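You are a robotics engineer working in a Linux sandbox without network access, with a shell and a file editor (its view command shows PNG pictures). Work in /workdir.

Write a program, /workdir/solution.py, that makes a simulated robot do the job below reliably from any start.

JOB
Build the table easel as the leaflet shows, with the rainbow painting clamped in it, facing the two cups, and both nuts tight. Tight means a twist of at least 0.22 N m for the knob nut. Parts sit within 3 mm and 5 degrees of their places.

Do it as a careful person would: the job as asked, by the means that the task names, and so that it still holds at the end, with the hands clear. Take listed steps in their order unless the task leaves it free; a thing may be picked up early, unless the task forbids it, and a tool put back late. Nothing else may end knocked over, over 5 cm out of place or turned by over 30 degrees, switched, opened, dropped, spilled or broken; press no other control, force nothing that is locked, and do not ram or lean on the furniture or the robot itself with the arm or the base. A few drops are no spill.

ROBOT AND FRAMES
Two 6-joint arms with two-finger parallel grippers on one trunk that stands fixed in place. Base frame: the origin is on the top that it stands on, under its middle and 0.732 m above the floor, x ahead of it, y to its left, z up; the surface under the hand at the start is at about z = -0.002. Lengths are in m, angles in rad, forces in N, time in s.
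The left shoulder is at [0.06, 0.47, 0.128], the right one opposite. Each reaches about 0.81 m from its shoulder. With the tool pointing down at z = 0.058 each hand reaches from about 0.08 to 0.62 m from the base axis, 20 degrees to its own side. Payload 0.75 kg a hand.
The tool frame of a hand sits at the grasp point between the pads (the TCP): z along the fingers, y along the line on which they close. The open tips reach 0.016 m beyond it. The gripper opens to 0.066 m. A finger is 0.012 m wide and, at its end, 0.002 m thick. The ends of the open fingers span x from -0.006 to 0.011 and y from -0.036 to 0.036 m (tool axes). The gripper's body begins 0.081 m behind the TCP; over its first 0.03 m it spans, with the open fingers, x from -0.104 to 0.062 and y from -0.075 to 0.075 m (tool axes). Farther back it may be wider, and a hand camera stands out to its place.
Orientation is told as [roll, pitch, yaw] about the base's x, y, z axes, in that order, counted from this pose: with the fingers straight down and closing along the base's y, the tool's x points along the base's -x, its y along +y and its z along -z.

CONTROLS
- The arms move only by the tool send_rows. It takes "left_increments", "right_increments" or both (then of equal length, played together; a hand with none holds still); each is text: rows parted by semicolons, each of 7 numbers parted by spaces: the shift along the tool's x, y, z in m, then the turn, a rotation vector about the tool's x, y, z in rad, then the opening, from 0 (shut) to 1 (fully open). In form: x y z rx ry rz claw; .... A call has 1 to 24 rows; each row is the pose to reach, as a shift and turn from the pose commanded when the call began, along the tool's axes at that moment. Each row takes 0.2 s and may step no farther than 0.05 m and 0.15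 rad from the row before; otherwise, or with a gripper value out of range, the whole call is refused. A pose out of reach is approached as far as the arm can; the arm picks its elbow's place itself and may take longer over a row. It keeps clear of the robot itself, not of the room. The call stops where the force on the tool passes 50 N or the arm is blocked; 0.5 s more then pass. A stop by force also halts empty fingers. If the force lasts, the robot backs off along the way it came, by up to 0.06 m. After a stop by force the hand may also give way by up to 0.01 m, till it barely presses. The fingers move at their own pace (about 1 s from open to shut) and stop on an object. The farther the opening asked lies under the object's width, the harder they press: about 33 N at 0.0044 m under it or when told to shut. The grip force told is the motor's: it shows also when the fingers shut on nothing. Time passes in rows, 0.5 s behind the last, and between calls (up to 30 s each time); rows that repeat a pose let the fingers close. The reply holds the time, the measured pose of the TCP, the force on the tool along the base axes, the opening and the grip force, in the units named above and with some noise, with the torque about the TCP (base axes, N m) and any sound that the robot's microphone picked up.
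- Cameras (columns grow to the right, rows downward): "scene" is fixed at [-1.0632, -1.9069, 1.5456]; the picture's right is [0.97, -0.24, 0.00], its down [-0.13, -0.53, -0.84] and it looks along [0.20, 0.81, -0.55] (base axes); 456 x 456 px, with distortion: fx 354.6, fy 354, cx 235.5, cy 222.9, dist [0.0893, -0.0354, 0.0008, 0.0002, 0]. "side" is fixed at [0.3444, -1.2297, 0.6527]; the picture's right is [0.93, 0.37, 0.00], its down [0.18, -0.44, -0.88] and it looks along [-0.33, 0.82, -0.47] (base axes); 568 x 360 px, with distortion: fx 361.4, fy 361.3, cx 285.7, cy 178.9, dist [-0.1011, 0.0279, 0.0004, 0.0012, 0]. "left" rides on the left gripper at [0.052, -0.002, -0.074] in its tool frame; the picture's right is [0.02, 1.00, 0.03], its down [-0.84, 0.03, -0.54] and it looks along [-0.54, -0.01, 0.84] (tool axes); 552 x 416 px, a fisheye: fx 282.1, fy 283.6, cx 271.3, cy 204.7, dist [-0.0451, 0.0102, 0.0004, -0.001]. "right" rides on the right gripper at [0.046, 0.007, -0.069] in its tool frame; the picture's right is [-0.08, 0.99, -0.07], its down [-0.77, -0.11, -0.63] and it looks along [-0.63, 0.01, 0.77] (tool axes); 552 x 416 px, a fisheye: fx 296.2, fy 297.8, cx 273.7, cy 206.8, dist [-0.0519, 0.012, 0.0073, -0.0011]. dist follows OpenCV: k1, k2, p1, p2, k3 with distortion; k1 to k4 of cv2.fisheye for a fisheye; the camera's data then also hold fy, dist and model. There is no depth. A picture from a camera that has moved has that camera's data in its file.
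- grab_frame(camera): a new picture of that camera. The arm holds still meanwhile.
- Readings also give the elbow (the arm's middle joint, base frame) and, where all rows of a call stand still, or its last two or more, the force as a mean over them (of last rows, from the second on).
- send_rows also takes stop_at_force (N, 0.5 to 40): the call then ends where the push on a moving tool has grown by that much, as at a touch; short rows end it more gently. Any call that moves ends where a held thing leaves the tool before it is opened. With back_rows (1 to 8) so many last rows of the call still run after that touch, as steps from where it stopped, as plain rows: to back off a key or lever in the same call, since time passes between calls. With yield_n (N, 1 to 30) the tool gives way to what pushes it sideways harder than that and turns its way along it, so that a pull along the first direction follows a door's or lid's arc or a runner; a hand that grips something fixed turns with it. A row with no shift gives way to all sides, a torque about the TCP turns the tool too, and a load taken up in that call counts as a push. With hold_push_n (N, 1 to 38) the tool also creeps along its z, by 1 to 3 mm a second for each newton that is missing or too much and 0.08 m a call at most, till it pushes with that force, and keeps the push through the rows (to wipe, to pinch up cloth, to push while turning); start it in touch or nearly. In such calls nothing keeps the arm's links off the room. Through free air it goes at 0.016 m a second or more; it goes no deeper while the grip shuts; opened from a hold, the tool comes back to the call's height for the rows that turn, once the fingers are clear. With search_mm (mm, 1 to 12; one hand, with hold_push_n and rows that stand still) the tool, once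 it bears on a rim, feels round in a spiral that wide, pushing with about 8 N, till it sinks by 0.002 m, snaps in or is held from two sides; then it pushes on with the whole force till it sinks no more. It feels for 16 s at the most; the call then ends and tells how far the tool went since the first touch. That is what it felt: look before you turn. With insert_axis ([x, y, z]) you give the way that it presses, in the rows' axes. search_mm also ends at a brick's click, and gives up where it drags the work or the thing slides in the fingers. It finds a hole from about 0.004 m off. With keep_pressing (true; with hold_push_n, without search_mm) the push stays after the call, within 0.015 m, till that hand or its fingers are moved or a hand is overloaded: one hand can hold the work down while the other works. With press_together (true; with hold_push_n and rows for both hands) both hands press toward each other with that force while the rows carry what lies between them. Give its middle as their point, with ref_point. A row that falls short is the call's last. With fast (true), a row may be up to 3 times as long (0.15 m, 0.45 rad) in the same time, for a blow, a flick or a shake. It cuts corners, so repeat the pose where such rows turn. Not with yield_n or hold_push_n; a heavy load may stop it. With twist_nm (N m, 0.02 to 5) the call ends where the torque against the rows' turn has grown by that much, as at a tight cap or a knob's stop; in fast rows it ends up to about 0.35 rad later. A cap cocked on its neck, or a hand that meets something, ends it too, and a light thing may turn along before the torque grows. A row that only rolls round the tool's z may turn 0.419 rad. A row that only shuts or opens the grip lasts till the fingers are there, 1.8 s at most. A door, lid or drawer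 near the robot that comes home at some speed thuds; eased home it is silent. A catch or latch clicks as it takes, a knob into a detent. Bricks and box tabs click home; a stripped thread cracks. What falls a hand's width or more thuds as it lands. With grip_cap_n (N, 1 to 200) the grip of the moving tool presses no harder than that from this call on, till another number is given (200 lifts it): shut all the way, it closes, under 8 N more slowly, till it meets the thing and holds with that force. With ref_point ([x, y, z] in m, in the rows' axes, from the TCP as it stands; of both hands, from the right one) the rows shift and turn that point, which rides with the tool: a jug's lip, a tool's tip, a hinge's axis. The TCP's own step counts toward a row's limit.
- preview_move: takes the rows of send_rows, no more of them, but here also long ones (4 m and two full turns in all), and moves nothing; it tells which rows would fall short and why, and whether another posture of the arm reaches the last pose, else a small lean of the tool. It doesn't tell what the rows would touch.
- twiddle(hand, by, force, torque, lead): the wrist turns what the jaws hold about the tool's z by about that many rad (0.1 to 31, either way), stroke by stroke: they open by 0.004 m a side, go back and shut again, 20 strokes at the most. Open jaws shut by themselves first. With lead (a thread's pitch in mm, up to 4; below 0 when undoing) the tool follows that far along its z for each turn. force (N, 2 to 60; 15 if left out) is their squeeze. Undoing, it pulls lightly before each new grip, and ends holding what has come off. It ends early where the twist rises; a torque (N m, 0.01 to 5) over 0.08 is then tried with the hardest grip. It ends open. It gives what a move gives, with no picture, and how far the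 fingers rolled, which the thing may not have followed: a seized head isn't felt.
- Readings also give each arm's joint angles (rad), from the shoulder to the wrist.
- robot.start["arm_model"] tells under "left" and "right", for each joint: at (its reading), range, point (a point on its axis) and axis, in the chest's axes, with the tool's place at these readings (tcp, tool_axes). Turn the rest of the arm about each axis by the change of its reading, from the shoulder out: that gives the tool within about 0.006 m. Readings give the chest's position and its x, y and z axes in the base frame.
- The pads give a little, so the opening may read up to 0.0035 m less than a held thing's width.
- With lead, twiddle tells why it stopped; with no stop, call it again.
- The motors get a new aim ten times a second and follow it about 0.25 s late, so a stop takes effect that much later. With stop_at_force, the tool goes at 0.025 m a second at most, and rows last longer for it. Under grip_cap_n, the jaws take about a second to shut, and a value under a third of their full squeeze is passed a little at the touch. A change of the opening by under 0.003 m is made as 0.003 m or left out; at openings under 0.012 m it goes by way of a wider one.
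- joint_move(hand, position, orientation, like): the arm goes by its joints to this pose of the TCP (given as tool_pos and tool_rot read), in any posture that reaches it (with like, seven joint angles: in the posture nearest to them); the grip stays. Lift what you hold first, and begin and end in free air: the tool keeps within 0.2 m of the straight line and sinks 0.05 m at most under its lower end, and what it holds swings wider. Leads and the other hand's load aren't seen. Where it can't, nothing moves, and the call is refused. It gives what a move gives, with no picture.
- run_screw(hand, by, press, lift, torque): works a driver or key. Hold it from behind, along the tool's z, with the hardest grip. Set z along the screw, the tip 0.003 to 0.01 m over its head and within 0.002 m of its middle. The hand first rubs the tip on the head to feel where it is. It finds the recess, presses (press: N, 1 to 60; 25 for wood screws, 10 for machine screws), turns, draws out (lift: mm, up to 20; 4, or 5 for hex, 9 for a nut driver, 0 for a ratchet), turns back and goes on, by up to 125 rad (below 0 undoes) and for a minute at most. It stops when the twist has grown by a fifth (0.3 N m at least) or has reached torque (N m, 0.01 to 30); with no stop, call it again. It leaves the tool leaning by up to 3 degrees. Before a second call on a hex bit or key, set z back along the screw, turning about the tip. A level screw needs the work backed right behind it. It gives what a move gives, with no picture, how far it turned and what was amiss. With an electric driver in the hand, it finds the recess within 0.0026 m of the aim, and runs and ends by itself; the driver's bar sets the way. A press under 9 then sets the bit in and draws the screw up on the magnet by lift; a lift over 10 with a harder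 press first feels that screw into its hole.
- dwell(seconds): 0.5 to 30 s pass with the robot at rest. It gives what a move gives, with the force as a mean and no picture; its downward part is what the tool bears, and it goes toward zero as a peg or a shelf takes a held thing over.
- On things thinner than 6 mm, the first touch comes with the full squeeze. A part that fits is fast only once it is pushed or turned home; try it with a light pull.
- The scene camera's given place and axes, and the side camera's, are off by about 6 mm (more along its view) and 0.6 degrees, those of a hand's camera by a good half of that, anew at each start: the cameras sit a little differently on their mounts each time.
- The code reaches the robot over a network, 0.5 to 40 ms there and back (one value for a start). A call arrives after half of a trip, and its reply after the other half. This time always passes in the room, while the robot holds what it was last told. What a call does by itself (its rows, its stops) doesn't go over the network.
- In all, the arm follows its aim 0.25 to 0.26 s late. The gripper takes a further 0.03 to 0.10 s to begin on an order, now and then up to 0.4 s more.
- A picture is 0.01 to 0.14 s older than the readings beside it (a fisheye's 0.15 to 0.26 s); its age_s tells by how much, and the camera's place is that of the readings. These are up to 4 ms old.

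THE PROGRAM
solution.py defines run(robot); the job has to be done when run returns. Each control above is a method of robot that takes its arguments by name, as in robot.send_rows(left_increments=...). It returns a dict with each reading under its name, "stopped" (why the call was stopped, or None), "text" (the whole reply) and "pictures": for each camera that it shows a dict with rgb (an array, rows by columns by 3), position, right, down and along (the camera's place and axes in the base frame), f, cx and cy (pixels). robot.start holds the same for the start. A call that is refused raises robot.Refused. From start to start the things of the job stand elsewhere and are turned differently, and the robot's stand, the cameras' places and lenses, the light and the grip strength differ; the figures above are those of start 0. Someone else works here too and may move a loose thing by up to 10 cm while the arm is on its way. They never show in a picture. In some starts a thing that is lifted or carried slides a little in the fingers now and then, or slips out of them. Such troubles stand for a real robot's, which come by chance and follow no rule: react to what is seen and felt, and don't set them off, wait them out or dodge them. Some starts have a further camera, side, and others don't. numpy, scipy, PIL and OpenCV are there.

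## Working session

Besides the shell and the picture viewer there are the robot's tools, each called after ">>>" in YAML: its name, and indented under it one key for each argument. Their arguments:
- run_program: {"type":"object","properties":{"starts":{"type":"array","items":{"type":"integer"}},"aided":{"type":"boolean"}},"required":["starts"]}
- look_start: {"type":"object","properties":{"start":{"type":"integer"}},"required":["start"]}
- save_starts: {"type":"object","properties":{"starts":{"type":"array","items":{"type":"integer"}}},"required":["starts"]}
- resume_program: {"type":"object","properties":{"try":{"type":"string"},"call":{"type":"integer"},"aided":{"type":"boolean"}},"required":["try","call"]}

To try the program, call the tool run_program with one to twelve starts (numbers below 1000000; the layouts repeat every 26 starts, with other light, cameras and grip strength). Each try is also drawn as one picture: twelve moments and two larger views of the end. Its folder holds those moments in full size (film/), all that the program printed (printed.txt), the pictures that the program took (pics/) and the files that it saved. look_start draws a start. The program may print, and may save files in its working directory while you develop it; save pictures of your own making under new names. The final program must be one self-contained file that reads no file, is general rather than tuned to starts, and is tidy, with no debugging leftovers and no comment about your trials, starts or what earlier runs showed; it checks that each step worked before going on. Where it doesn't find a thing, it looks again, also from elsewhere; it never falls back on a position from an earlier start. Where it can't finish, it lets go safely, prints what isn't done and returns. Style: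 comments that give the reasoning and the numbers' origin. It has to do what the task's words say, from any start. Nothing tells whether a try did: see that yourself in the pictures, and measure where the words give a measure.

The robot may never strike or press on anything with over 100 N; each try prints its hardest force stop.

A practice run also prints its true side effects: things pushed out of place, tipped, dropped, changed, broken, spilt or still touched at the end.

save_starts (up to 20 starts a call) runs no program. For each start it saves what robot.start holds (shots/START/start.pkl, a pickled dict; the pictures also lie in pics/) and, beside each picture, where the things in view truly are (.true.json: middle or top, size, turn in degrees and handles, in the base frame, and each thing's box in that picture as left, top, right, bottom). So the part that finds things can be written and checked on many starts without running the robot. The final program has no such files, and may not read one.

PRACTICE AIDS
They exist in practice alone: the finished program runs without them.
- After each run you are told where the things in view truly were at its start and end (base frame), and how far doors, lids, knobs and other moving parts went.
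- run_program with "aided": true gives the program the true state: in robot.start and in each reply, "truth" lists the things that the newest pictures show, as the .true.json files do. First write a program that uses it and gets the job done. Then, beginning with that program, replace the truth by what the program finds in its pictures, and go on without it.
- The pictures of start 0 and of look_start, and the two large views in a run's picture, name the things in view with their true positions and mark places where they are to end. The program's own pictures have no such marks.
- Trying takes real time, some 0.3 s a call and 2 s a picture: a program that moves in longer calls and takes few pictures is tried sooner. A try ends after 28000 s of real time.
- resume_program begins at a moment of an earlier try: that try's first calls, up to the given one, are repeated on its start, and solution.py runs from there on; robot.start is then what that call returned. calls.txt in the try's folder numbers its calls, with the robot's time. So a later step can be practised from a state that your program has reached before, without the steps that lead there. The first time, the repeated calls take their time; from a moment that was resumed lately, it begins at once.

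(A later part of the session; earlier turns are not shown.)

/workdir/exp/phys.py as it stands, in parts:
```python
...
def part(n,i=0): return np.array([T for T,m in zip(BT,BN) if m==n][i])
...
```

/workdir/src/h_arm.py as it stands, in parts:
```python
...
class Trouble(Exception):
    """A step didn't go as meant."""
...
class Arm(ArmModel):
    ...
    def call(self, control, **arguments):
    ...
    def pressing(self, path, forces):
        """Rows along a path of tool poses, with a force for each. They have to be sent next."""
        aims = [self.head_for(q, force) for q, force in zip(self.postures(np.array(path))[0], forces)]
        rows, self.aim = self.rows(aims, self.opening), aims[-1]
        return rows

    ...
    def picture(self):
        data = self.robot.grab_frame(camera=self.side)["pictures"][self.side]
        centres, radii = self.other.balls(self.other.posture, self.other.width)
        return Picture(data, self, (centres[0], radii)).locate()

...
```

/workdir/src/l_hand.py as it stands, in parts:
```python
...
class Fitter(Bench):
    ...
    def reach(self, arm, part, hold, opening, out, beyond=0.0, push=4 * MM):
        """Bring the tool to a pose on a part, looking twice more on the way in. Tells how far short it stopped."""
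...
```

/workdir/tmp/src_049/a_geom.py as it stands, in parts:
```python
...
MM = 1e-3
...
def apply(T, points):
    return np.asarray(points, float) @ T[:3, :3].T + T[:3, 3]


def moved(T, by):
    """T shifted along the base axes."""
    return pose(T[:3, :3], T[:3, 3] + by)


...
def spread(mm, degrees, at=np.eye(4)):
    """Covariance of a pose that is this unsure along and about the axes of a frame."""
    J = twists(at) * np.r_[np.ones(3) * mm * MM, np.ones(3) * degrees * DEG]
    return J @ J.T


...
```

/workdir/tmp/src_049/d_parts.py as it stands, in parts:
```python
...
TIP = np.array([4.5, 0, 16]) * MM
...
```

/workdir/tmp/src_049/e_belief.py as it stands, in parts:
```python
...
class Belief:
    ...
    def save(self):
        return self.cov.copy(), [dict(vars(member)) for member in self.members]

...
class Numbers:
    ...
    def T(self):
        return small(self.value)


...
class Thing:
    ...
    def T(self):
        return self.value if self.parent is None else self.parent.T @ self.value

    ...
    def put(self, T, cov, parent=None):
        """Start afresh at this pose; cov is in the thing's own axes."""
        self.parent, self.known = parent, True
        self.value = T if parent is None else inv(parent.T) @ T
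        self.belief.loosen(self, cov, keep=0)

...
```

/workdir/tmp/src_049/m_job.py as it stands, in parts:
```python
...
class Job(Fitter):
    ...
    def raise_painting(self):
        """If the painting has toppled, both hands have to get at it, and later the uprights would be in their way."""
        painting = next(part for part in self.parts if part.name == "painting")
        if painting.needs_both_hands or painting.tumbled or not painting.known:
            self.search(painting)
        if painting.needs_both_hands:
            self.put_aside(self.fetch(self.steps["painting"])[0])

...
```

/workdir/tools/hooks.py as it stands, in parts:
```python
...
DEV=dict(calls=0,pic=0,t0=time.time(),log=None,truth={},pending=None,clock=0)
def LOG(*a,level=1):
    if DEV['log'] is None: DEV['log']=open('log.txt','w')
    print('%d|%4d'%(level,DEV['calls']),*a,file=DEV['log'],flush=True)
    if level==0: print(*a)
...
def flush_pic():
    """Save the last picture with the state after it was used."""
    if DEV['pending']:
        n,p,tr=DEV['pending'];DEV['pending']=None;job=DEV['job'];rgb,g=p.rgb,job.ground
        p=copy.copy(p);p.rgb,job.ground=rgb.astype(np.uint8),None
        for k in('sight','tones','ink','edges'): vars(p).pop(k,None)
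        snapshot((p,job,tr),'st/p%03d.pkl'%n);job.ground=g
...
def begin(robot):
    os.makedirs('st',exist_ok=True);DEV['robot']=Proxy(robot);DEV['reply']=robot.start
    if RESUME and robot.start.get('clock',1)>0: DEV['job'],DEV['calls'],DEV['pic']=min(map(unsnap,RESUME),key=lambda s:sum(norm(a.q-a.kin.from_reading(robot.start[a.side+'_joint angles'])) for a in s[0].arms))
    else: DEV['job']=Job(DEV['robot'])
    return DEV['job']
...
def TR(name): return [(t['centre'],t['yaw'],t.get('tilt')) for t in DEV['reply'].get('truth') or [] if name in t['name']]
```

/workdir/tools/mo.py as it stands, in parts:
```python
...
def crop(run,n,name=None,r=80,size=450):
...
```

>>> run_program:
  starts: [112,114,124,10,20,36,8]
  aided: true

```text
start 112: the program ran to its end; ended at 604 s after 417 calls; force stops 0; side effects: the hand isn't clear of ea canvas; picture: runs/050_start112/film.png
truly, at the start (base frame, m): easel base middle [0.38, 0.09, 0.014], turned -99.0 degrees; upright middle [0.383, 0.336, 0.023], turned 163.0 degrees; upright middle [0.43, 0.343, 0.022], turned -92.0 degrees; ledge peg middle [0.264, -0.222, 0.012], turned -16.0 degrees; ledge peg middle [0.292, -0.113, 0.012], turned 172.0 degrees; foot rail middle [0.116, -0.12, 0.005], turned 89.0 degrees; ledge middle [0.248, 0.387, 0.012], turned 59.0 degrees; rainbow painting middle [0.506, 0.27, 0.009], turned -79.0 degrees; clamp bar middle [0.314, -0.449, 0.004], turned -153.0 degrees; head rail middle [0.132, -0.344, 0.003], turned 9.0 degrees; steel cup middle [0.272, -0.338, 0.011], turned 128.0 degrees; steel cup middle [0.469, -0.302, 0.011], turned -93.0 degrees; knob nut middle [0.181, -0.064, 0.004], turned 115.0 degrees; knob nut middle [0.191, 0.155, 0.004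], turned -90.0 degrees; peg board middle [0.287, -0.137, 0.002], turned 74.0 degrees; clamp rest middle [0.39, -0.215, 0.003], turned -102.0 degrees
truly, at the end (base frame, m): easel base middle [0.208, 0.023, 0.014], turned -103.0 degrees; upright middle [0.347, 0.322, 0.03], turned 122.0 degrees; upright middle [0.383, 0.326, 0.02], turned -103.0 degrees; ledge peg middle [0.292, -0.113, 0.012], turned 172.0 degrees; foot rail middle [0.064, -0.2, 0.005], turned 128.0 degrees; ledge middle [0.248, 0.387, 0.012], turned 59.0 degrees; rainbow painting middle [0.394, 0.004, 0.045], turned -64.0 degrees; head rail middle [0.132, -0.344, 0.003], turned 9.0 degrees; steel cup middle [0.272, -0.338, 0.011], turned 128.0 degrees; steel cup middle [0.469, -0.302, 0.011], turned -93.0 degrees; knob nut middle [0.05, 0.253, 0.004], turned -131.0 degrees; leaflet middle [0.597, -0.033, 0.131], turned -99.0 degrees; peg board middle [0.287, -0.137, 0.002], turned 74.0 degrees; clamp rest middle [0.39, -0.215, 0.003], turned -102.0 degrees; corner block middle [0.312, 0.757, 0.014], turned -76.0 degrees; corner block middle [0.379, 0.762, 0.014], turned -93.0 degrees
417 [([0.394, 0.004, 0.045], -64.0, 0)]

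start 114: the program ran to its end; ended at 359 s after 170 calls; force stops 0; side effects: ea canvas is still touched; picture: runs/050_start114/film.png
truly, at the start (base frame, m): easel base middle [0.233, -0.053, 0.013], turned -171.0 degrees; upright middle [0.316, 0.186, 0.022], turned -169.0 degrees; upright middle [0.366, 0.203, 0.022], turned -167.0 degrees; ledge peg middle [0.15, 0.223, 0.012], turned 175.0 degrees; ledge peg middle [0.144, 0.145, 0.012], turned -4.0 degrees; foot rail middle [0.197, -0.307, 0.004], turned -44.0 degrees; ledge middle [0.34, -0.255, 0.011], turned -94.0 degrees; rainbow painting middle [0.415, 0.205, 0.025], turned -90.0 degrees; clamp bar middle [0.454, -0.272, 0.008], turned -83.0 degrees; head rail middle [0.428, -0.485, 0.002], turned -81.0 degrees; steel cup middle [0.35, -0.573, 0.011], turned -121.0 degrees; steel cup middle [0.35, -0.505, 0.011], turned 169.0 degrees; knob nut middle [0.215, 0.105, 0.003], turned -150.0 degrees; knob nut middle [0.28, 0.397, 0.003], turned -27.0 degrees; clamp rest middle [0.451, -0.252, 0.003], turned -85.0 degrees; upright board middle [0.341, 0.192, 0.004], turned -80.0 degrees
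truly, at the end (base frame, m): easel base middle [0.257, -0.03, 0.013], turned 80.0 degrees; upright middle [0.315, 0.184, 0.022], turned -77.0 degrees; upright middle [0.366, 0.2, 0.022], turned -79.0 degrees; ledge peg middle [0.144, 0.145, 0.012], turned -4.0 degrees; foot rail middle [0.197, -0.307, 0.004], turned -44.0 degrees; ledge middle [0.34, -0.255, 0.011], turned -94.0 degrees; rainbow painting middle [0.443, 0.158, 0.004], turned -80.0 degrees; clamp bar middle [0.454, -0.272, 0.008], turned -83.0 degrees; head rail middle [0.428, -0.485, 0.002], turned -81.0 degrees; steel cup middle [0.35, -0.573, 0.011], turned -121.0 degrees; steel cup middle [0.35, -0.505, 0.011], turned 169.0 degrees; knob nut middle [0.215, 0.105, 0.003], turned -150.0 degrees; slotted block middle [0.522, 0.232, 0.006], turned -98.0 degrees; upright board middle [0.341, 0.19, 0.004], turned -80.0 degrees; leaflet middle [0.622, -0.117, 0.139], turned -83.0 degrees; peg board middle [0.145, 0.144, 0.002], turned -94.0 degrees
the painting is no longer where it was
170 [([0.443, 0.158, 0.004], -80.0, 90)]

start 124: the program ran to its end; ended at 710 s after 416 calls; force stops 0; side effects: none; picture: runs/050_start124/film.png
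truly, at the start (base frame, m): easel base middle [0.328, 0.061, 0.015], turned -67.0 degrees; upright middle [0.292, 0.394, 0.023], turned 167.0 degrees; upright middle [0.362, 0.393, 0.016], turned 130.0 degrees; ledge peg middle [0.228, 0.428, 0.013], turned 169.0 degrees; ledge peg middle [0.213, 0.348, 0.013], turned -11.0 degrees; foot rail middle [0.19, -0.288, 0.005], turned 94.0 degrees; ledge middle [0.302, -0.235, 0.013], turned -92.0 degrees; rainbow painting middle [0.456, 0.26, 0.005], turned -64.0 degrees; clamp bar middle [0.383, -0.236, 0.012], turned -86.0 degrees; head rail middle [0.569, -0.367, 0.003], turned -169.0 degrees; steel cup middle [0.344, -0.455, 0.012], turned -7.0 degrees; steel cup middle [0.206, -0.473, 0.012], turned -163.0 degrees; knob nut middle [0.14, 0.18, 0.004], turned 0.0 degrees; knob nut middle [0.15, 0.011, 0.004], turned -21.0 degrees; clamp rest middle [0.384, -0.217, 0.004], turned -91.0 degrees; leaflet middle [0.561, -0.028, 0.13], turned -90.0 degrees
truly, at the end (base frame, m): easel base middle [0.238, -0.006, 0.015], turned -86.0 degrees; upright middle [0.292, 0.396, 0.023], turned 11.0 degrees; upright middle [0.366, 0.399, 0.007], turned 107.0 degrees; ledge peg middle [0.228, 0.428, 0.013], turned 169.0 degrees; ledge peg middle [0.213, 0.348, 0.013], turned -11.0 degrees; foot rail middle [0.349, -0.383, 0.005], turned -5.0 degrees; ledge middle [0.302, -0.235, 0.013], turned -92.0 degrees; rainbow painting middle [0.298, 0.191, 0.005], turned -56.0 degrees; clamp bar middle [0.383, -0.236, 0.012], turned -86.0 degrees; head rail middle [0.569, -0.367, 0.003], turned -169.0 degrees; steel cup middle [0.344, -0.455, 0.012], turned -7.0 degrees; steel cup middle [0.206, -0.473, 0.012], turned -163.0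 degrees; peg board middle [0.213, 0.347, 0.003], turned -101.0 degrees; upright board middle [0.313, 0.406, 0.005], turned -96.0 degrees; slotted block middle [0.542, 0.303, 0.007], turned -65.0 degrees; top block middle [0.231, -0.587, 0.008], turned -106.0 degrees
no grasp of the painting suits its place
416 [([0.298, 0.191, 0.005], -56.0, 90)]

start 10: the program ran to its end; ended at 373 s after 189 calls; force stops 0; side effects: the hand isn't clear of ea canvas; picture: runs/050_start10/film.png
truly, at the start (base frame, m): easel base middle [0.233, -0.053, 0.013], turned -171.0 degrees; upright middle [0.312, 0.185, 0.022], turned 180.0 degrees; upright middle [0.339, 0.199, 0.022], turned -142.0 degrees; ledge peg middle [0.15, 0.223, 0.012], turned 175.0 degrees; ledge peg middle [0.144, 0.145, 0.012], turned -4.0 degrees; foot rail middle [0.197, -0.307, 0.004], turned -44.0 degrees; ledge middle [0.34, -0.255, 0.011], turned -94.0 degrees; rainbow painting middle [0.413, 0.213, 0.009], turned -87.0 degrees; clamp bar middle [0.454, -0.272, 0.008], turned -84.0 degrees; head rail middle [0.428, -0.485, 0.002], turned -81.0 degrees; steel cup middle [0.35, -0.573, 0.011], turned -121.0 degrees; steel cup middle [0.35, -0.505, 0.011], turned 169.0 degrees; knob nut middle [0.215, 0.105, 0.003], turned -150.0 degrees; knob nut middle [0.28, 0.397, 0.003], turned -27.0 degrees; upright board middle [0.341, 0.192, 0.004], turned -80.0 degrees; peg board middle [0.145, 0.144, 0.002], turned -94.0 degrees
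truly, at the end (base frame, m): easel base middle [0.258, -0.034, 0.013], turned 81.0 degrees; upright middle [0.31, 0.184, 0.022], turned -177.0 degrees; upright middle [0.337, 0.198, 0.022], turned -175.0 degrees; ledge peg middle [0.15, 0.223, 0.012], turned 175.0 degrees; ledge peg middle [0.144, 0.145, 0.012], turned -4.0 degrees; foot rail middle [0.197, -0.307, 0.004], turned -44.0 degrees; ledge middle [0.34, -0.255, 0.011], turned -94.0 degrees; rainbow painting middle [0.47, 0.448, 0.045], turned -60.0 degrees; clamp bar middle [0.454, -0.272, 0.008], turned -84.0 degrees; head rail middle [0.428, -0.485, 0.002], turned -81.0 degrees; steel cup middle [0.35, -0.573, 0.011], turned -121.0 degrees; steel cup middle [0.35, -0.505, 0.011], turned 169.0 degrees; knob nut middle [0.215, 0.105, 0.003], turned -150.0 degrees; knob nut middle [0.28, 0.397, 0.003], turned -27.0 degrees; slotted block middle [0.508, 0.228, 0.006], turned -108.0 degrees; corner block middle [0.321, 0.62, 0.012], turned -107.0 degrees
189 [([0.47, 0.448, 0.045], -60.0, 0)]

start 20: the program ran to its end; ended at 704 s after 392 calls; force stops 0; side effects: the hand isn't clear of ea canvas; picture: runs/050_start20/film.png
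truly, at the start (base frame, m): easel base middle [0.328, 0.06, 0.015], turned -67.0 degrees; upright middle [0.292, 0.394, 0.023], turned 167.0 degrees; upright middle [0.362, 0.393, 0.016], turned 125.0 degrees; ledge peg middle [0.228, 0.428, 0.013], turned 169.0 degrees; ledge peg middle [0.213, 0.348, 0.013], turned -11.0 degrees; foot rail middle [0.19, -0.288, 0.005], turned 94.0 degrees; ledge middle [0.302, -0.235, 0.013], turned -92.0 degrees; rainbow painting middle [0.459, 0.259, 0.005], turned -67.0 degrees; clamp bar middle [0.383, -0.237, 0.012], turned -86.0 degrees; head rail middle [0.569, -0.368, 0.003], turned -169.0 degrees; steel cup middle [0.344, -0.456, 0.012], turned -7.0 degrees; steel cup middle [0.206, -0.473, 0.012], turned -163.0 degrees; knob nut middle [0.14, 0.18, 0.004], turned 0.0 degrees; knob nut middle [0.15, 0.011, 0.004], turned -21.0 degrees; clamp rest middle [0.384, -0.217, 0.004], turned -91.0 degrees; leaflet middle [0.561, -0.028, 0.13], turned -90.0 degrees
truly, at the end (base frame, m): easel base middle [0.233, 0.005, 0.015], turned -89.0 degrees; upright middle [0.28, 0.399, 0.023], turned 1.0 degrees; upright middle [0.359, 0.39, 0.007], turned 72.0 degrees; foot rail middle [0.19, -0.288, 0.005], turned 94.0 degrees; ledge middle [0.302, -0.235, 0.013], turned -92.0 degrees; rainbow painting middle [0.261, 0.17, 0.048], turned -52.0 degrees; clamp bar middle [0.383, -0.237, 0.012], turned -86.0 degrees; head rail middle [0.569, -0.368, 0.003], turned -169.0 degrees; steel cup middle [0.344, -0.456, 0.012], turned -7.0 degrees; steel cup middle [0.206, -0.473, 0.012], turned -163.0 degrees; knob nut middle [0.14, 0.18, 0.004], turned 0.0 degrees; peg board middle [0.213, 0.347, 0.003], turned -101.0 degrees; upright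 board middle [0.301, 0.407, 0.005], turned -101.0 degrees; slotted block middle [0.542, 0.302, 0.007], turned -65.0 degrees; leaflet middle [0.561, -0.028, 0.13], turned -90.0 degrees
Setback (bring the base within reach): the nut is no longer where it was.
no grasp of the painting suits its place
392 [([0.261, 0.17, 0.047], -52.0, 180)]

start 36: the program ran to its end; ended at 470 s after 225 calls; force stops 0; side effects: the hand isn't clear of ea canvas; picture: runs/050_start36/film.png
truly, at the start (base frame, m): easel base middle [0.233, -0.053, 0.013], turned -171.0 degrees; upright middle [0.316, 0.186, 0.022], turned 100.0 degrees; upright middle [0.359, 0.195, 0.022], turned 119.0 degrees; ledge peg middle [0.15, 0.223, 0.012], turned 175.0 degrees; ledge peg middle [0.144, 0.145, 0.012], turned -4.0 degrees; foot rail middle [0.197, -0.307, 0.004], turned -44.0 degrees; ledge middle [0.34, -0.255, 0.011], turned -94.0 degrees; rainbow painting middle [0.417, 0.206, 0.021], turned -88.0 degrees; clamp bar middle [0.454, -0.272, 0.008], turned -83.0 degrees; head rail middle [0.428, -0.485, 0.002], turned -81.0 degrees; steel cup middle [0.35, -0.573, 0.011], turned -121.0 degrees; steel cup middle [0.35, -0.505, 0.011], turned 169.0 degrees; knob nut middle [0.215, 0.105, 0.003], turned -150.0 degrees; knob nut middle [0.28, 0.397, 0.003], turned -27.0 degrees; upright board middle [0.341, 0.192, 0.004], turned -80.0 degrees; clamp rest middle [0.451, -0.252, 0.003], turned -85.0 degrees
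truly, at the end (base frame, m): easel base middle [0.254, -0.031, 0.013], turned 80.0 degrees; upright middle [0.316, 0.186, 0.022], turned -178.0 degrees; upright middle [0.357, 0.195, 0.022], turned -177.0 degrees; foot rail middle [0.197, -0.307, 0.004], turned -44.0 degrees; ledge middle [0.34, -0.255, 0.011], turned -94.0 degrees; rainbow painting middle [0.492, 0.493, 0.045], turned -109.0 degrees; clamp bar middle [0.454, -0.272, 0.008], turned -83.0 degrees; head rail middle [0.428, -0.485, 0.002], turned -81.0 degrees; steel cup middle [0.35, -0.573, 0.011], turned -121.0 degrees; steel cup middle [0.35, -0.505, 0.011], turned 169.0 degrees; corner block middle [0.321, 0.62, 0.012], turned -107.0 degrees; slotted block middle [0.51, 0.229, 0.006], turned -107.0 degrees; corner block middle [0.227, 0.614, 0.012], turned -112.0 degrees; top block middle [0.302, -0.677, 0.006], turned -72.0 degrees; upright board middle [0.341, 0.192, 0.004], turned -80.0 degrees; corner block middle [0.152, 0.608, 0.012], turned -55.0 degrees
225 [([0.492, 0.493, 0.045], -109.0, 0)]

start 8: the program ran to its end; ended at 556 s after 383 calls; force stops 0; side effects: the hand isn't clear of ea canvas; picture: runs/050_start8/film.png
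truly, at the start (base frame, m): easel base middle [0.38, 0.09, 0.014], turned -99.0 degrees; upright middle [0.383, 0.336, 0.023], turned 163.0 degrees; upright middle [0.43, 0.343, 0.02], turned -92.0 degrees; ledge peg middle [0.264, -0.222, 0.012], turned -16.0 degrees; ledge peg middle [0.292, -0.113, 0.012], turned 172.0 degrees; foot rail middle [0.116, -0.12, 0.005], turned 89.0 degrees; ledge middle [0.248, 0.387, 0.012], turned 59.0 degrees; rainbow painting middle [0.507, 0.268, 0.009], turned -80.0 degrees; clamp bar middle [0.315, -0.451, 0.004], turned -154.0 degrees; head rail middle [0.132, -0.344, 0.003], turned 9.0 degrees; steel cup middle [0.272, -0.338, 0.011], turned 128.0 degrees; steel cup middle [0.469, -0.302, 0.011], turned -93.0 degrees; knob nut middle [0.181, -0.064, 0.004], turned 115.0 degrees; knob nut middle [0.191, 0.155, 0.004], turned -90.0 degrees; peg board middle [0.287, -0.137, 0.002], turned 74.0 degrees; clamp rest middle [0.39, -0.215, 0.003], turned -102.0 degrees
truly, at the end (base frame, m): easel base middle [0.204, 0.025, 0.014], turned -104.0 degrees; upright middle [0.333, 0.329, 0.021], turned -104.0 degrees; upright middle [0.398, 0.343, 0.02], turned -104.0 degrees; ledge peg middle [0.264, -0.222, 0.012], turned -16.0 degrees; ledge peg middle [0.292, -0.113, 0.012], turned 172.0 degrees; foot rail middle [0.069, -0.21, 0.005], turned 61.0 degrees; ledge middle [0.248, 0.387, 0.012], turned 59.0 degrees; rainbow painting middle [0.404, 0.077, 0.057], turned 16.0 degrees; clamp bar middle [0.315, -0.451, 0.004], turned -154.0 degrees; head rail middle [0.132, -0.344, 0.003], turned 9.0 degrees; steel cup middle [0.272, -0.338, 0.011], turned 128.0 degrees; steel cup middle [0.469, -0.302, 0.011], turned -93.0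 degrees; knob nut middle [0.183, -0.17, 0.004], turned 75.0 degrees; knob nut middle [0.049, 0.281, 0.004], turned 157.0 degrees; upright board middle [0.374, 0.351, 0.005], turned -104.0 degrees; slotted block middle [0.606, 0.287, 0.006], turned -91.0 degrees
383 [([0.404, 0.077, 0.057], 16.0, 90)]
```

```bash
cd /workdir && for s in 124 20 112 114 8 10 36; do echo "== $s"; grep -E "  tip|drag|TROUBLE" runs/050_start$s/log.txt | sed -E 's/\.[0-9]{1,2}([] ,])/\1/g; s/ +/ /g' | cut -c3-150 | head -14; done
```

```text
== 124
 165 drag left painting [ -30 -24 0. -204 -92 0. ] [-0 0. -0]
 228 tip [14 -1 1] [-2 -3 -2] [-0, -1, 1] [5, -3, -2] [([0.293, 0.184, 0.005], -55, 90)]
 229 tip [ 7 -0 0] [ 0 -0 -1] [0, 1, 1] [6, -4, -1] [([0.293, 0.184, 0.005], -55, 90)]
 269 tip [12 -2 -0] [-4 -1 -1] [-0, -0, 1] [6, -3, -0] [([0.312, 0.191, 0.005], -50, 90)]
 270 tip [ 5 -1 -0] [-0 0 -1] [-1, -11, 1] [5, -4, -1] [([0.312, 0.191, 0.005], -50, 90)]
 332 tip [14 -1 -1 ] [-3 -2. -3] [2, 8, 1] [6, -3, -1] [([0.333, 0, 0.009], -46, 92)]
 333 tip [ 8 -0 -4] [-0 0 -1] [1, 3, 0] [6, -3, -1] [([0.333, 0, 0.009], -46, 92)]
 376 tip [11 -2 -2] [-3 -1 -3] [0, -0, -1] [6, -2, -1] [([0, 0.208, 0], -44, 92)]
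 377 tip [ 6 -2 -3] [ 0 0 -2 ] [0, 3, 0] [6, -2, -1] [([0, 0.208, 0], -44, 92)]
 399 drag left painting [-12 -17 0. -65 -25 0. ] [-0 0 -0]
== 20
 75 TROUBLE the nut is no longer where it was
 156 drag left painting [ -43 -27 0. -166 -82 0. ] [ 0. 0 -0]
 210 tip [15 -1 -0] [-3 -3 -1] [0, 3, 1] [6, -4, -1] [([0.328, 0.188, 0.005], -61, 90)]
 211 tip [5 1 0] [ 0 -1 -0] [1, 5, 0] [5, -4, -0] [([0.328, 0.188, 0.005], -61, 90)]
 253 tip [12 -1 0] [-2 -2 -2] [1, -1, 0] [7, -3, -0] [([0, 0.193, 0.005], -56, 90)]
 254 tip [ 6 -1 0] [ 0 0 -1] [-2, -12, 0] [6, -4, -0] [([0, 0.193, 0.005], -56, 90)]
 278 drag left painting [-11 -2 0. -86 -6 0. ] [-0 0 -0]
 337 tip [12 -2 0] [-2 -1 -2. ] [-0, -12, 2] [7, -3, -0] [([0.292, 0.195, 0.005], -51, 90)]
 338 tip [ 6 -0 -0] [ 0 1 -1] [1, 2, 0] [5, -2, -0] [([0.292, 0.195, 0.005], -51, 90)]
 387 tip [-1 -1 -5] [ 1 -0. 1] [-4, -15, -1] [8, -1, 1] [([0.277, 0.183, 0.045], -51, 150)]
 388 tip [-1 -0 -6] [-1 -1 2] [-1, -2, 0] [4, -2, 3] [([0.263, 0.171, 0.048], -52, 177)]
== 112
 285 drag left painting [ -15 -74 0. -127 -193 0. ] [ 0 0 -0]
 313 drag left painting [ -14 -70 0. -86 -162 0. ] [ 0. -0 -0]
 364 tip [ 0 0 -4 ] [ 0 -2 2] [0, 3, -1] [-4, -9, 4] [([0.368, 0.058, 0.057], -74, 90)]
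 365 tip [-0 0 -5] [-2 0 2] [-2, 2, 0] [-5, -7, 1] [([0.361, 0.077, 0.057], -75, 90)]
== 114
 94 drag left painting [ 21 -13 0. 33 -195 0. ] [ 0. -0 -0]
 124 drag left painting [ 15 -16 0. 14 -50 0. ] [ 0 0 -0]
== 8
 282 drag left painting [ -25 -94 0. -154 -210 0. ] [ 0 0 -0]
 340 tip [-4 1 -5] [0 2 2] [-3, -6, -0] [-4, 8, 4] [([0.378, 0.064, 0.053], -82, 90)]
 341 tip [-3 1 -4] [-3 -0 4] [-3, -2, 0] [-5, 3, 3] [([0.382, 0.044, 0.057], -83, 90)]
== 10
 120 tip [ 1 -1 -7. ] [-4 2 0] [-4, -9, -0] [-1, 4, 2] [([0.421, 0.191, 0.057], -97, 84)]
 121 tip [ 0 -1 -6] [-3 0 2] [0, -1, 0] [-4, 2, 4] [([0.425, 0.168, 0.062], -135, 84)]
== 36
 92 drag left painting [ 35 -113 0. 10 -213 0. ] [-0. -0 -0]
 158 tip [-1 0 -6] [-2 2 0] [-1, -4, -1] [-3, 4, 3] [([0.426, 0.183, 0.056], -98, 84)]
 159 tip [-1 -0 -6] [-2 0 3] [-2, -5, -2] [-1, 2, 5] [([0.428, 0.161, 0.062], -130, 84)]
```

```bash
cd /workdir; for s in 20 112 8 10; do grep -E "stand up" runs/050_start$s/log.txt | cut -c3-120; echo; done; awk -F'|' '{split($2,a," "); if (a[1]>=183 && a[1]<=211) print}' runs/050_start20/log.txt | grep -v "track\|review" | cut -c1-150
```

```text
 182 stand up right [-0. -0. -1.] [ 0.52  0.37 -0.77  0.24  0.16  0.02]
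 195 stand up left [0. 0. 1.] [-0.54 -0.21 -0.82  0.36  0.21  0.02]
 227 stand up right [-0. -0. -1.] [ 0.56  0.32 -0.77  0.27  0.16  0.02]
 240 stand up left [0. 0. 1.] [-0.5  -0.28 -0.82  0.38  0.22  0.02]
 313 stand up right [-0. -0. -1.] [ 0.53  0.36 -0.77  0.22  0.16  0.02]
 326 stand up left [0. 0. 1.] [-0.48 -0.32 -0.82  0.33  0.22  0.02]
 361 stand up right [-0. -0. -1.] [ 0.44  0.36 -0.82  0.25  0.15  0.02]
 375 stand up left [0. 0. 1.] [-0.54 -0.44 -0.72  0.35  0.23  0.02]

 340 stand up left [1. 0. 0.] [ 0.19 -0.67 -0.72  0.35  0.1   0.02]
 353 stand up right [-1. -0. -0.] [-0.02  0.57 -0.82  0.4  -0.04  0.02]

 311 stand up right [-1. -0. -0.] [-0.07  0.64 -0.77  0.4   0.02  0.02]
 325 stand up left [1. 0. 0.] [ 0.06 -0.57 -0.82  0.35  0.15  0.02]

  94 stand up right [-1. -0. -0.] [ 0.13  0.63 -0.77  0.41  0.13  0.02]
 107 stand up left [1. 0. 0.] [ 0.04 -0.74 -0.67  0.41  0.28  0.02]

1| 187 PIC 52 right
2| 187   fit upright 0.1 70 0.46 1.3
2| 187   fit upright 3 71 0.58 2.1
2| 187   fit painting 0.1 147 1.0 2.4
1| 189 settle 2 0.5 0.4
1| 190 PIC 53 right
2| 190   fit upright 0.1 62 0.6 1.4
2| 190   fit upright 3 66 0.58 1.3
2| 190   fit painting 0.1 146 1.0 1.1
2| 191   glide 8.0 [ 8.2  2.8  0.4 -3.9 -2.8  1.4] [-1.8, -12.2, 1.4]
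2| 192   glide 16.0 [15.8  6.6  0.1  2.   3.2 -3.5] [-2.5, -12.4, 0.7]
2| 193   glide 24.0 [23.2  9.1 -0.2 -0.6  0.7 -1.8] [-2.3, -13.4, 0.9]
2| 194   glide 32.0 [31.  11.6  0.8 -1.5 -0.4 -1.5] [-2.8, -11.6, 1.2]
2| 195   glide 33.5 [31.  12.9 -0.4 -1.8  0.4 -0.5] [-2.6, -13.7, 0.5]
1| 195 stand up left [0. 0. 1.] [-0.54 -0.21 -0.82  0.36  0.21  0.02]
1| 198 PIC 54 left
2| 198   fit nut 0.1 34 0.87 0.7
2| 198   fit painting 0.1 181 0.92 4.3
1| 200 settle 2 0.9 0.1
1| 201 PIC 55 left
2| 201   fit nut 0.1 17 0.75 0.8
2| 201   fit nut 3 18 0.79 0.9
2| 201   fit nut 0.1 36 0.82 1.1
2| 201   fit painting 0.1 171 0.99 2.8
2| 202   glide 8.1 [-7.4 -3.2  0.5 -0.2  7.3  2.2] [7.3, -3.6, -2.6]
2| 203   glide 16.1 [-15.6  -6.1   1.   -0.3   4.9  -0.5] [7.6, -3.2, -2.4]
2| 204   glide 24.1 [-23.1  -9.   -0.7   0.6   2.7  -4.1] [8.2, -3.6, -2.3]
2| 205   glide 32.1 [-28.5 -10.4  -0.5   2.1  -1.4   3.4] [7.4, -3.5, -2.8]
2| 206   glide 35.8 [-29.9 -10.3  -0.3   2.6  -8.4   7.4] [9.3, -2.9, -3.1]
2| 207   glide 37.8 [-31.5 -10.9  -0.2  -0.9  -3.9  12.1] [8.7, -2.2, -0.4]
2| 208   glide 39.3 [-31.5 -10.9  -0.2  -0.9  -3.9  12.1] [7.2, -0.2, 0.9]
2| 209   glide 40.8 [-33.7 -11.5   0.4   0.5   2.5   5.5] [0.9, 3.4, -0.3]
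1| 210   tip [15.88 -1.88 -0.26] [-3.03 -3.58 -1.81] [0.6, 3.0, 1.1] [6.5, -4.7, -1.4] [([0.328, 0.188, 0.005], -61.0, 90)]
1| 211   tip [5.99 1.04 0.53] [ 0.11 -1.75 -0.91] [1.6, 5.1, 0.7] [5.9, -4.3, -0.6] [([0.328, 0.188, 0.005], -61.0, 90)]
```

```bash
cd /workdir && cat tools/res; ls runs/050_start20/st | grep c; grep MARK runs/050_start20/log.txt | cut -c1-60; cat > exp/j9.py <<'EOF'
def stand_up(self, part, poses, *hands):
    for arm, hold, face in hands:
        LOG("stand up", arm.side, face, (part.T @ hold)[:3, 2:].T.ravel())
        self.reach(arm, part, hold, 0.0, part.T[:3, :3] @ face, 4 * MM)
    (stop, _, _), (lifter, hold, face) = hands
    tips = np.array([apply(T, apply(hold, TIP) - 4 * MM * face) for T in part.T @ poses])
    squeeze = np.linspace(8, 2, len(poses))[:, None] * ((part.T @ poses)[:, :3, :3] @ face)
    tips, squeeze = np.r_[[tips[0]] * 3, tips], np.r_[np.outer([0.3, 0.7, 1], squeeze[0]), squeeze]
    start, yielded = moved(lifter.sent, -apply(lifter.sent, TIP)), 0 * Z
    u=part.T[:3,:3]@face;o=part.T[:3,3]*[1,1,0];B=np.array([u,np.cross(Z,u),Z])
    c0=np.array(TR('paint')[0][0])
    part.put(part.T @ poses[-1], spread(6, 5))
    part.tumbled = True
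    def say(i): 
        t=TR('paint')[0];LOG("tip",i, *[(B@(apply(a.T,TIP)-o)*1e3).round(1) for a in (stop,lifter)], *[(B@DEV['reply'][a.side + '_contact_force']).round(1) for a in (stop,lifter)], (B@(t[0]-c0)*1e3).round(),t[1:],level=0)
    say(0)
    for some in (slice(4), slice(4,5),slice(5,6),slice(6,7),slice(7,8),slice(8,10),slice(10,12),slice(12,None)):
        stop.call("send_rows", **stop.pressing([stop.sent] * len(tips[some]), squeeze[some] * [1, 1, 0]),
                  **lifter.pressing([moved(start, tip + yielded) for tip in tips[some]], -squeeze[some]))
        say(some.stop)
        if some.stop in (4,6): lifter.picture();stop.picture();LOG('again',[(t['centre'],t.get('tilt')) for t in DEV['truth'] if 'paint' in t['name']],level=0)
    raise Trouble('done')
Fitter.stand_up=stand_up
def run(robot):
    job=begin(robot)
    try: job.raise_painting()
    except Trouble as t: print(t)
    except Exception: LOG(traceback.format_exc()[-500:],level=0)
    flush_pic()
EOF
```

```text
#!/bin/bash
# res "RUN:CALL RUN:CALL ..." [exp] : build a dev program that resumes from whichever of these checkpoints matches the joints
echo -n "RESUME=[" > /workdir/tmp/resume.py
for x in $1; do d=$(ls -d /workdir/runs/${x%:*}* | head -1); f=$(printf "%s/st/c%04d.pkl" $d ${x#*:}); ls $f >/dev/null; echo -n "'$f'," >> /workdir/tmp/resume.py; done
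echo "]" >> /workdir/tmp/resume.py
python3 /workdir/tools/build.py dev /workdir/tools/hooks.py /workdir/tmp/resume.py ${2:-/workdir/exp/j1.py}
c0000.pkl
c0062.pkl
c0075.pkl
c0145.pkl
c0392.pkl
1|   0 MARK find the parts real 0 cpu 1 clock 0 rss 94
1|  62 MARK bring the base within reach real 377 cpu 72 cloc
1|  75 MARK bring the base within reach real 415 cpu 84 cloc
1| 145 MARK stand real 536 cpu 111 clock 280.9 rss 678
1| 392 MARK end real 886 cpu 179 clock 703.8 rss 678
```

```bash
cd /workdir && tools/res "050_start20:145" exp/j9.py
```

```text
2762 lines
```

>>> resume_program:
  try: "050_start20"
  call: 145
  aided: true

```text
start 20: the program ran to its end; ended at 408 s after 76 calls; force stops 0; side effects: the hand isn't clear of ea sled; picture: runs/051_start20/film.png
truly, at the start (base frame, m): easel base middle [0.328, 0.06, 0.015], turned -67.0 degrees; upright middle [0.292, 0.394, 0.023], turned 167.0 degrees; upright middle [0.362, 0.393, 0.016], turned 125.0 degrees; ledge peg middle [0.228, 0.428, 0.013], turned 169.0 degrees; ledge peg middle [0.213, 0.348, 0.013], turned -11.0 degrees; foot rail middle [0.19, -0.288, 0.005], turned 94.0 degrees; ledge middle [0.302, -0.235, 0.013], turned -92.0 degrees; rainbow painting middle [0.459, 0.259, 0.005], turned -67.0 degrees; clamp bar middle [0.383, -0.237, 0.012], turned -86.0 degrees; head rail middle [0.569, -0.368, 0.003], turned -169.0 degrees; steel cup middle [0.344, -0.456, 0.012], turned -7.0 degrees; steel cup middle [0.206, -0.473, 0.012], turned -163.0 degrees; knob nut middle [0.14, 0.18, 0.004], turned 0.0 degrees; knob nut middle [0.15, 0.011, 0.004], turned -21.0 degrees; clamp rest middle [0.384, -0.217, 0.004], turned -91.0 degrees; leaflet middle [0.561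, -0.028, 0.13], turned -90.0 degrees
truly, at the end (base frame, m): easel base middle [0.233, 0.005, 0.015], turned -89.0 degrees; upright middle [0.282, 0.397, 0.023], turned 9.0 degrees; upright middle [0.359, 0.388, 0.007], turned 73.0 degrees; foot rail middle [0.19, -0.288, 0.005], turned 94.0 degrees; ledge middle [0.302, -0.235, 0.013], turned -92.0 degrees; rainbow painting middle [0.336, 0.188, 0.005], turned -61.0 degrees; clamp bar middle [0.383, -0.237, 0.012], turned -86.0 degrees; head rail middle [0.569, -0.368, 0.003], turned -169.0 degrees; steel cup middle [0.344, -0.456, 0.012], turned -7.0 degrees; steel cup middle [0.206, -0.473, 0.012], turned -163.0 degrees; knob nut middle [0.14, 0.18, 0.004], turned 0.0 degrees; knob nut middle [0.047, 0.251, 0.004], turned -59.0 degrees; peg board middle [0.213, 0.347, 0.003], turned -101.0 degrees; upright board middle [0.303, 0.405, 0.005], turned -101.0 degrees; slotted block middle [0.542, 0.302, 0.007], turned -65.0 degrees; leaflet middle [0.561, -0.028, 0.13], turned -90.0 degrees
tip 0 [-54.    3.2   5.7] [49.3  1.3  4.8] [-4.5 -4.4  1.4] [ 4.2  2.2 -0.7] [0. 0. 0.] (-71.0, 90)
tip 4 [-50.2   2.8   5.7] [52.3  0.2  7.7] [-8.8  5.3  2.5] [ 6.2  3.9 -0.4] [ 3. -1.  2.] (-72.0, 92)
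again [([0.305, 0.185, 0.007], 92)]
tip 5 [-50.2   2.8   5.7] [52.3  0.5 19. ] [-8.3  4.6  1.6] [ 8.1  0.8 -2.1] [ 3. -1.  8.] (-71.0, 99)
tip 6 [-49.4   0.8   5. ] [51.2 -0.1 31.9] [-9.5  2.6  1.4] [ 8.   0.4 -0.9] [ 2. -3. 14.] (-71.0, 106)
again [([0.305, 0.183, 0.019], 106)]
tip 7 [-48.    0.5   5.4] [48.3 -2.3 45.3] [-6.4  7.6  2.3] [ 9.7 -0.5 -0.2] [ 3. -3. 16.] (-71.0, 108)
tip 8 [-18.1 -23.3   5.9] [25.5 -7.7 53.4] [1.  1.7 0.6] [ 5.6 -6.9 -2.5] [33. -9.  0.] (-61.0, 90)
tip 10 [-26.1 -15.8   7.4] [18.4 -4.2 71.5] [-0.3 -2.1  0.2] [ 4.6 -5.8 -2.3] [33. -9.  0.] (-61.0, 90)
tip 12 [-33.7 -10.3   6.7] [ 4.7 -3.7 86.3] [0.6 1.2 1.7] [ 5.5 -6.  -0.8] [33. -9.  0.] (-61.0, 90)
tip None [-46.   -3.4   5.2] [-39.1  -2.7  99. ] [-3.1 -7.4  1.2] [ 5.4 -6.6 -0.9] [33. -9.  0.] (-61.0, 90)
done
```

```bash
cd /workdir; ls runs/051_start20/pics | tail -8; tools/py - <<'EOF'
import glob
from PIL import Image
f=sorted(glob.glob('/workdir/runs/051_start20/pics/*.png'))[-4:]
ims=[Image.open(x).rotate(180).crop((120,40,440,300)).resize((800,650),Image.LANCZOS) for x in f]
o=Image.new('RGB',(1600,1300))
for i,m in enumerate(ims): o.paste(m,(i%2*800,i//2*650))
o.save('/workdir/tmp/a.png')
EOF
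```

```text
243_left.json
243_left.png
244_right.json
244_right.png
247_left.json
247_left.png
248_right.json
248_right.png
```

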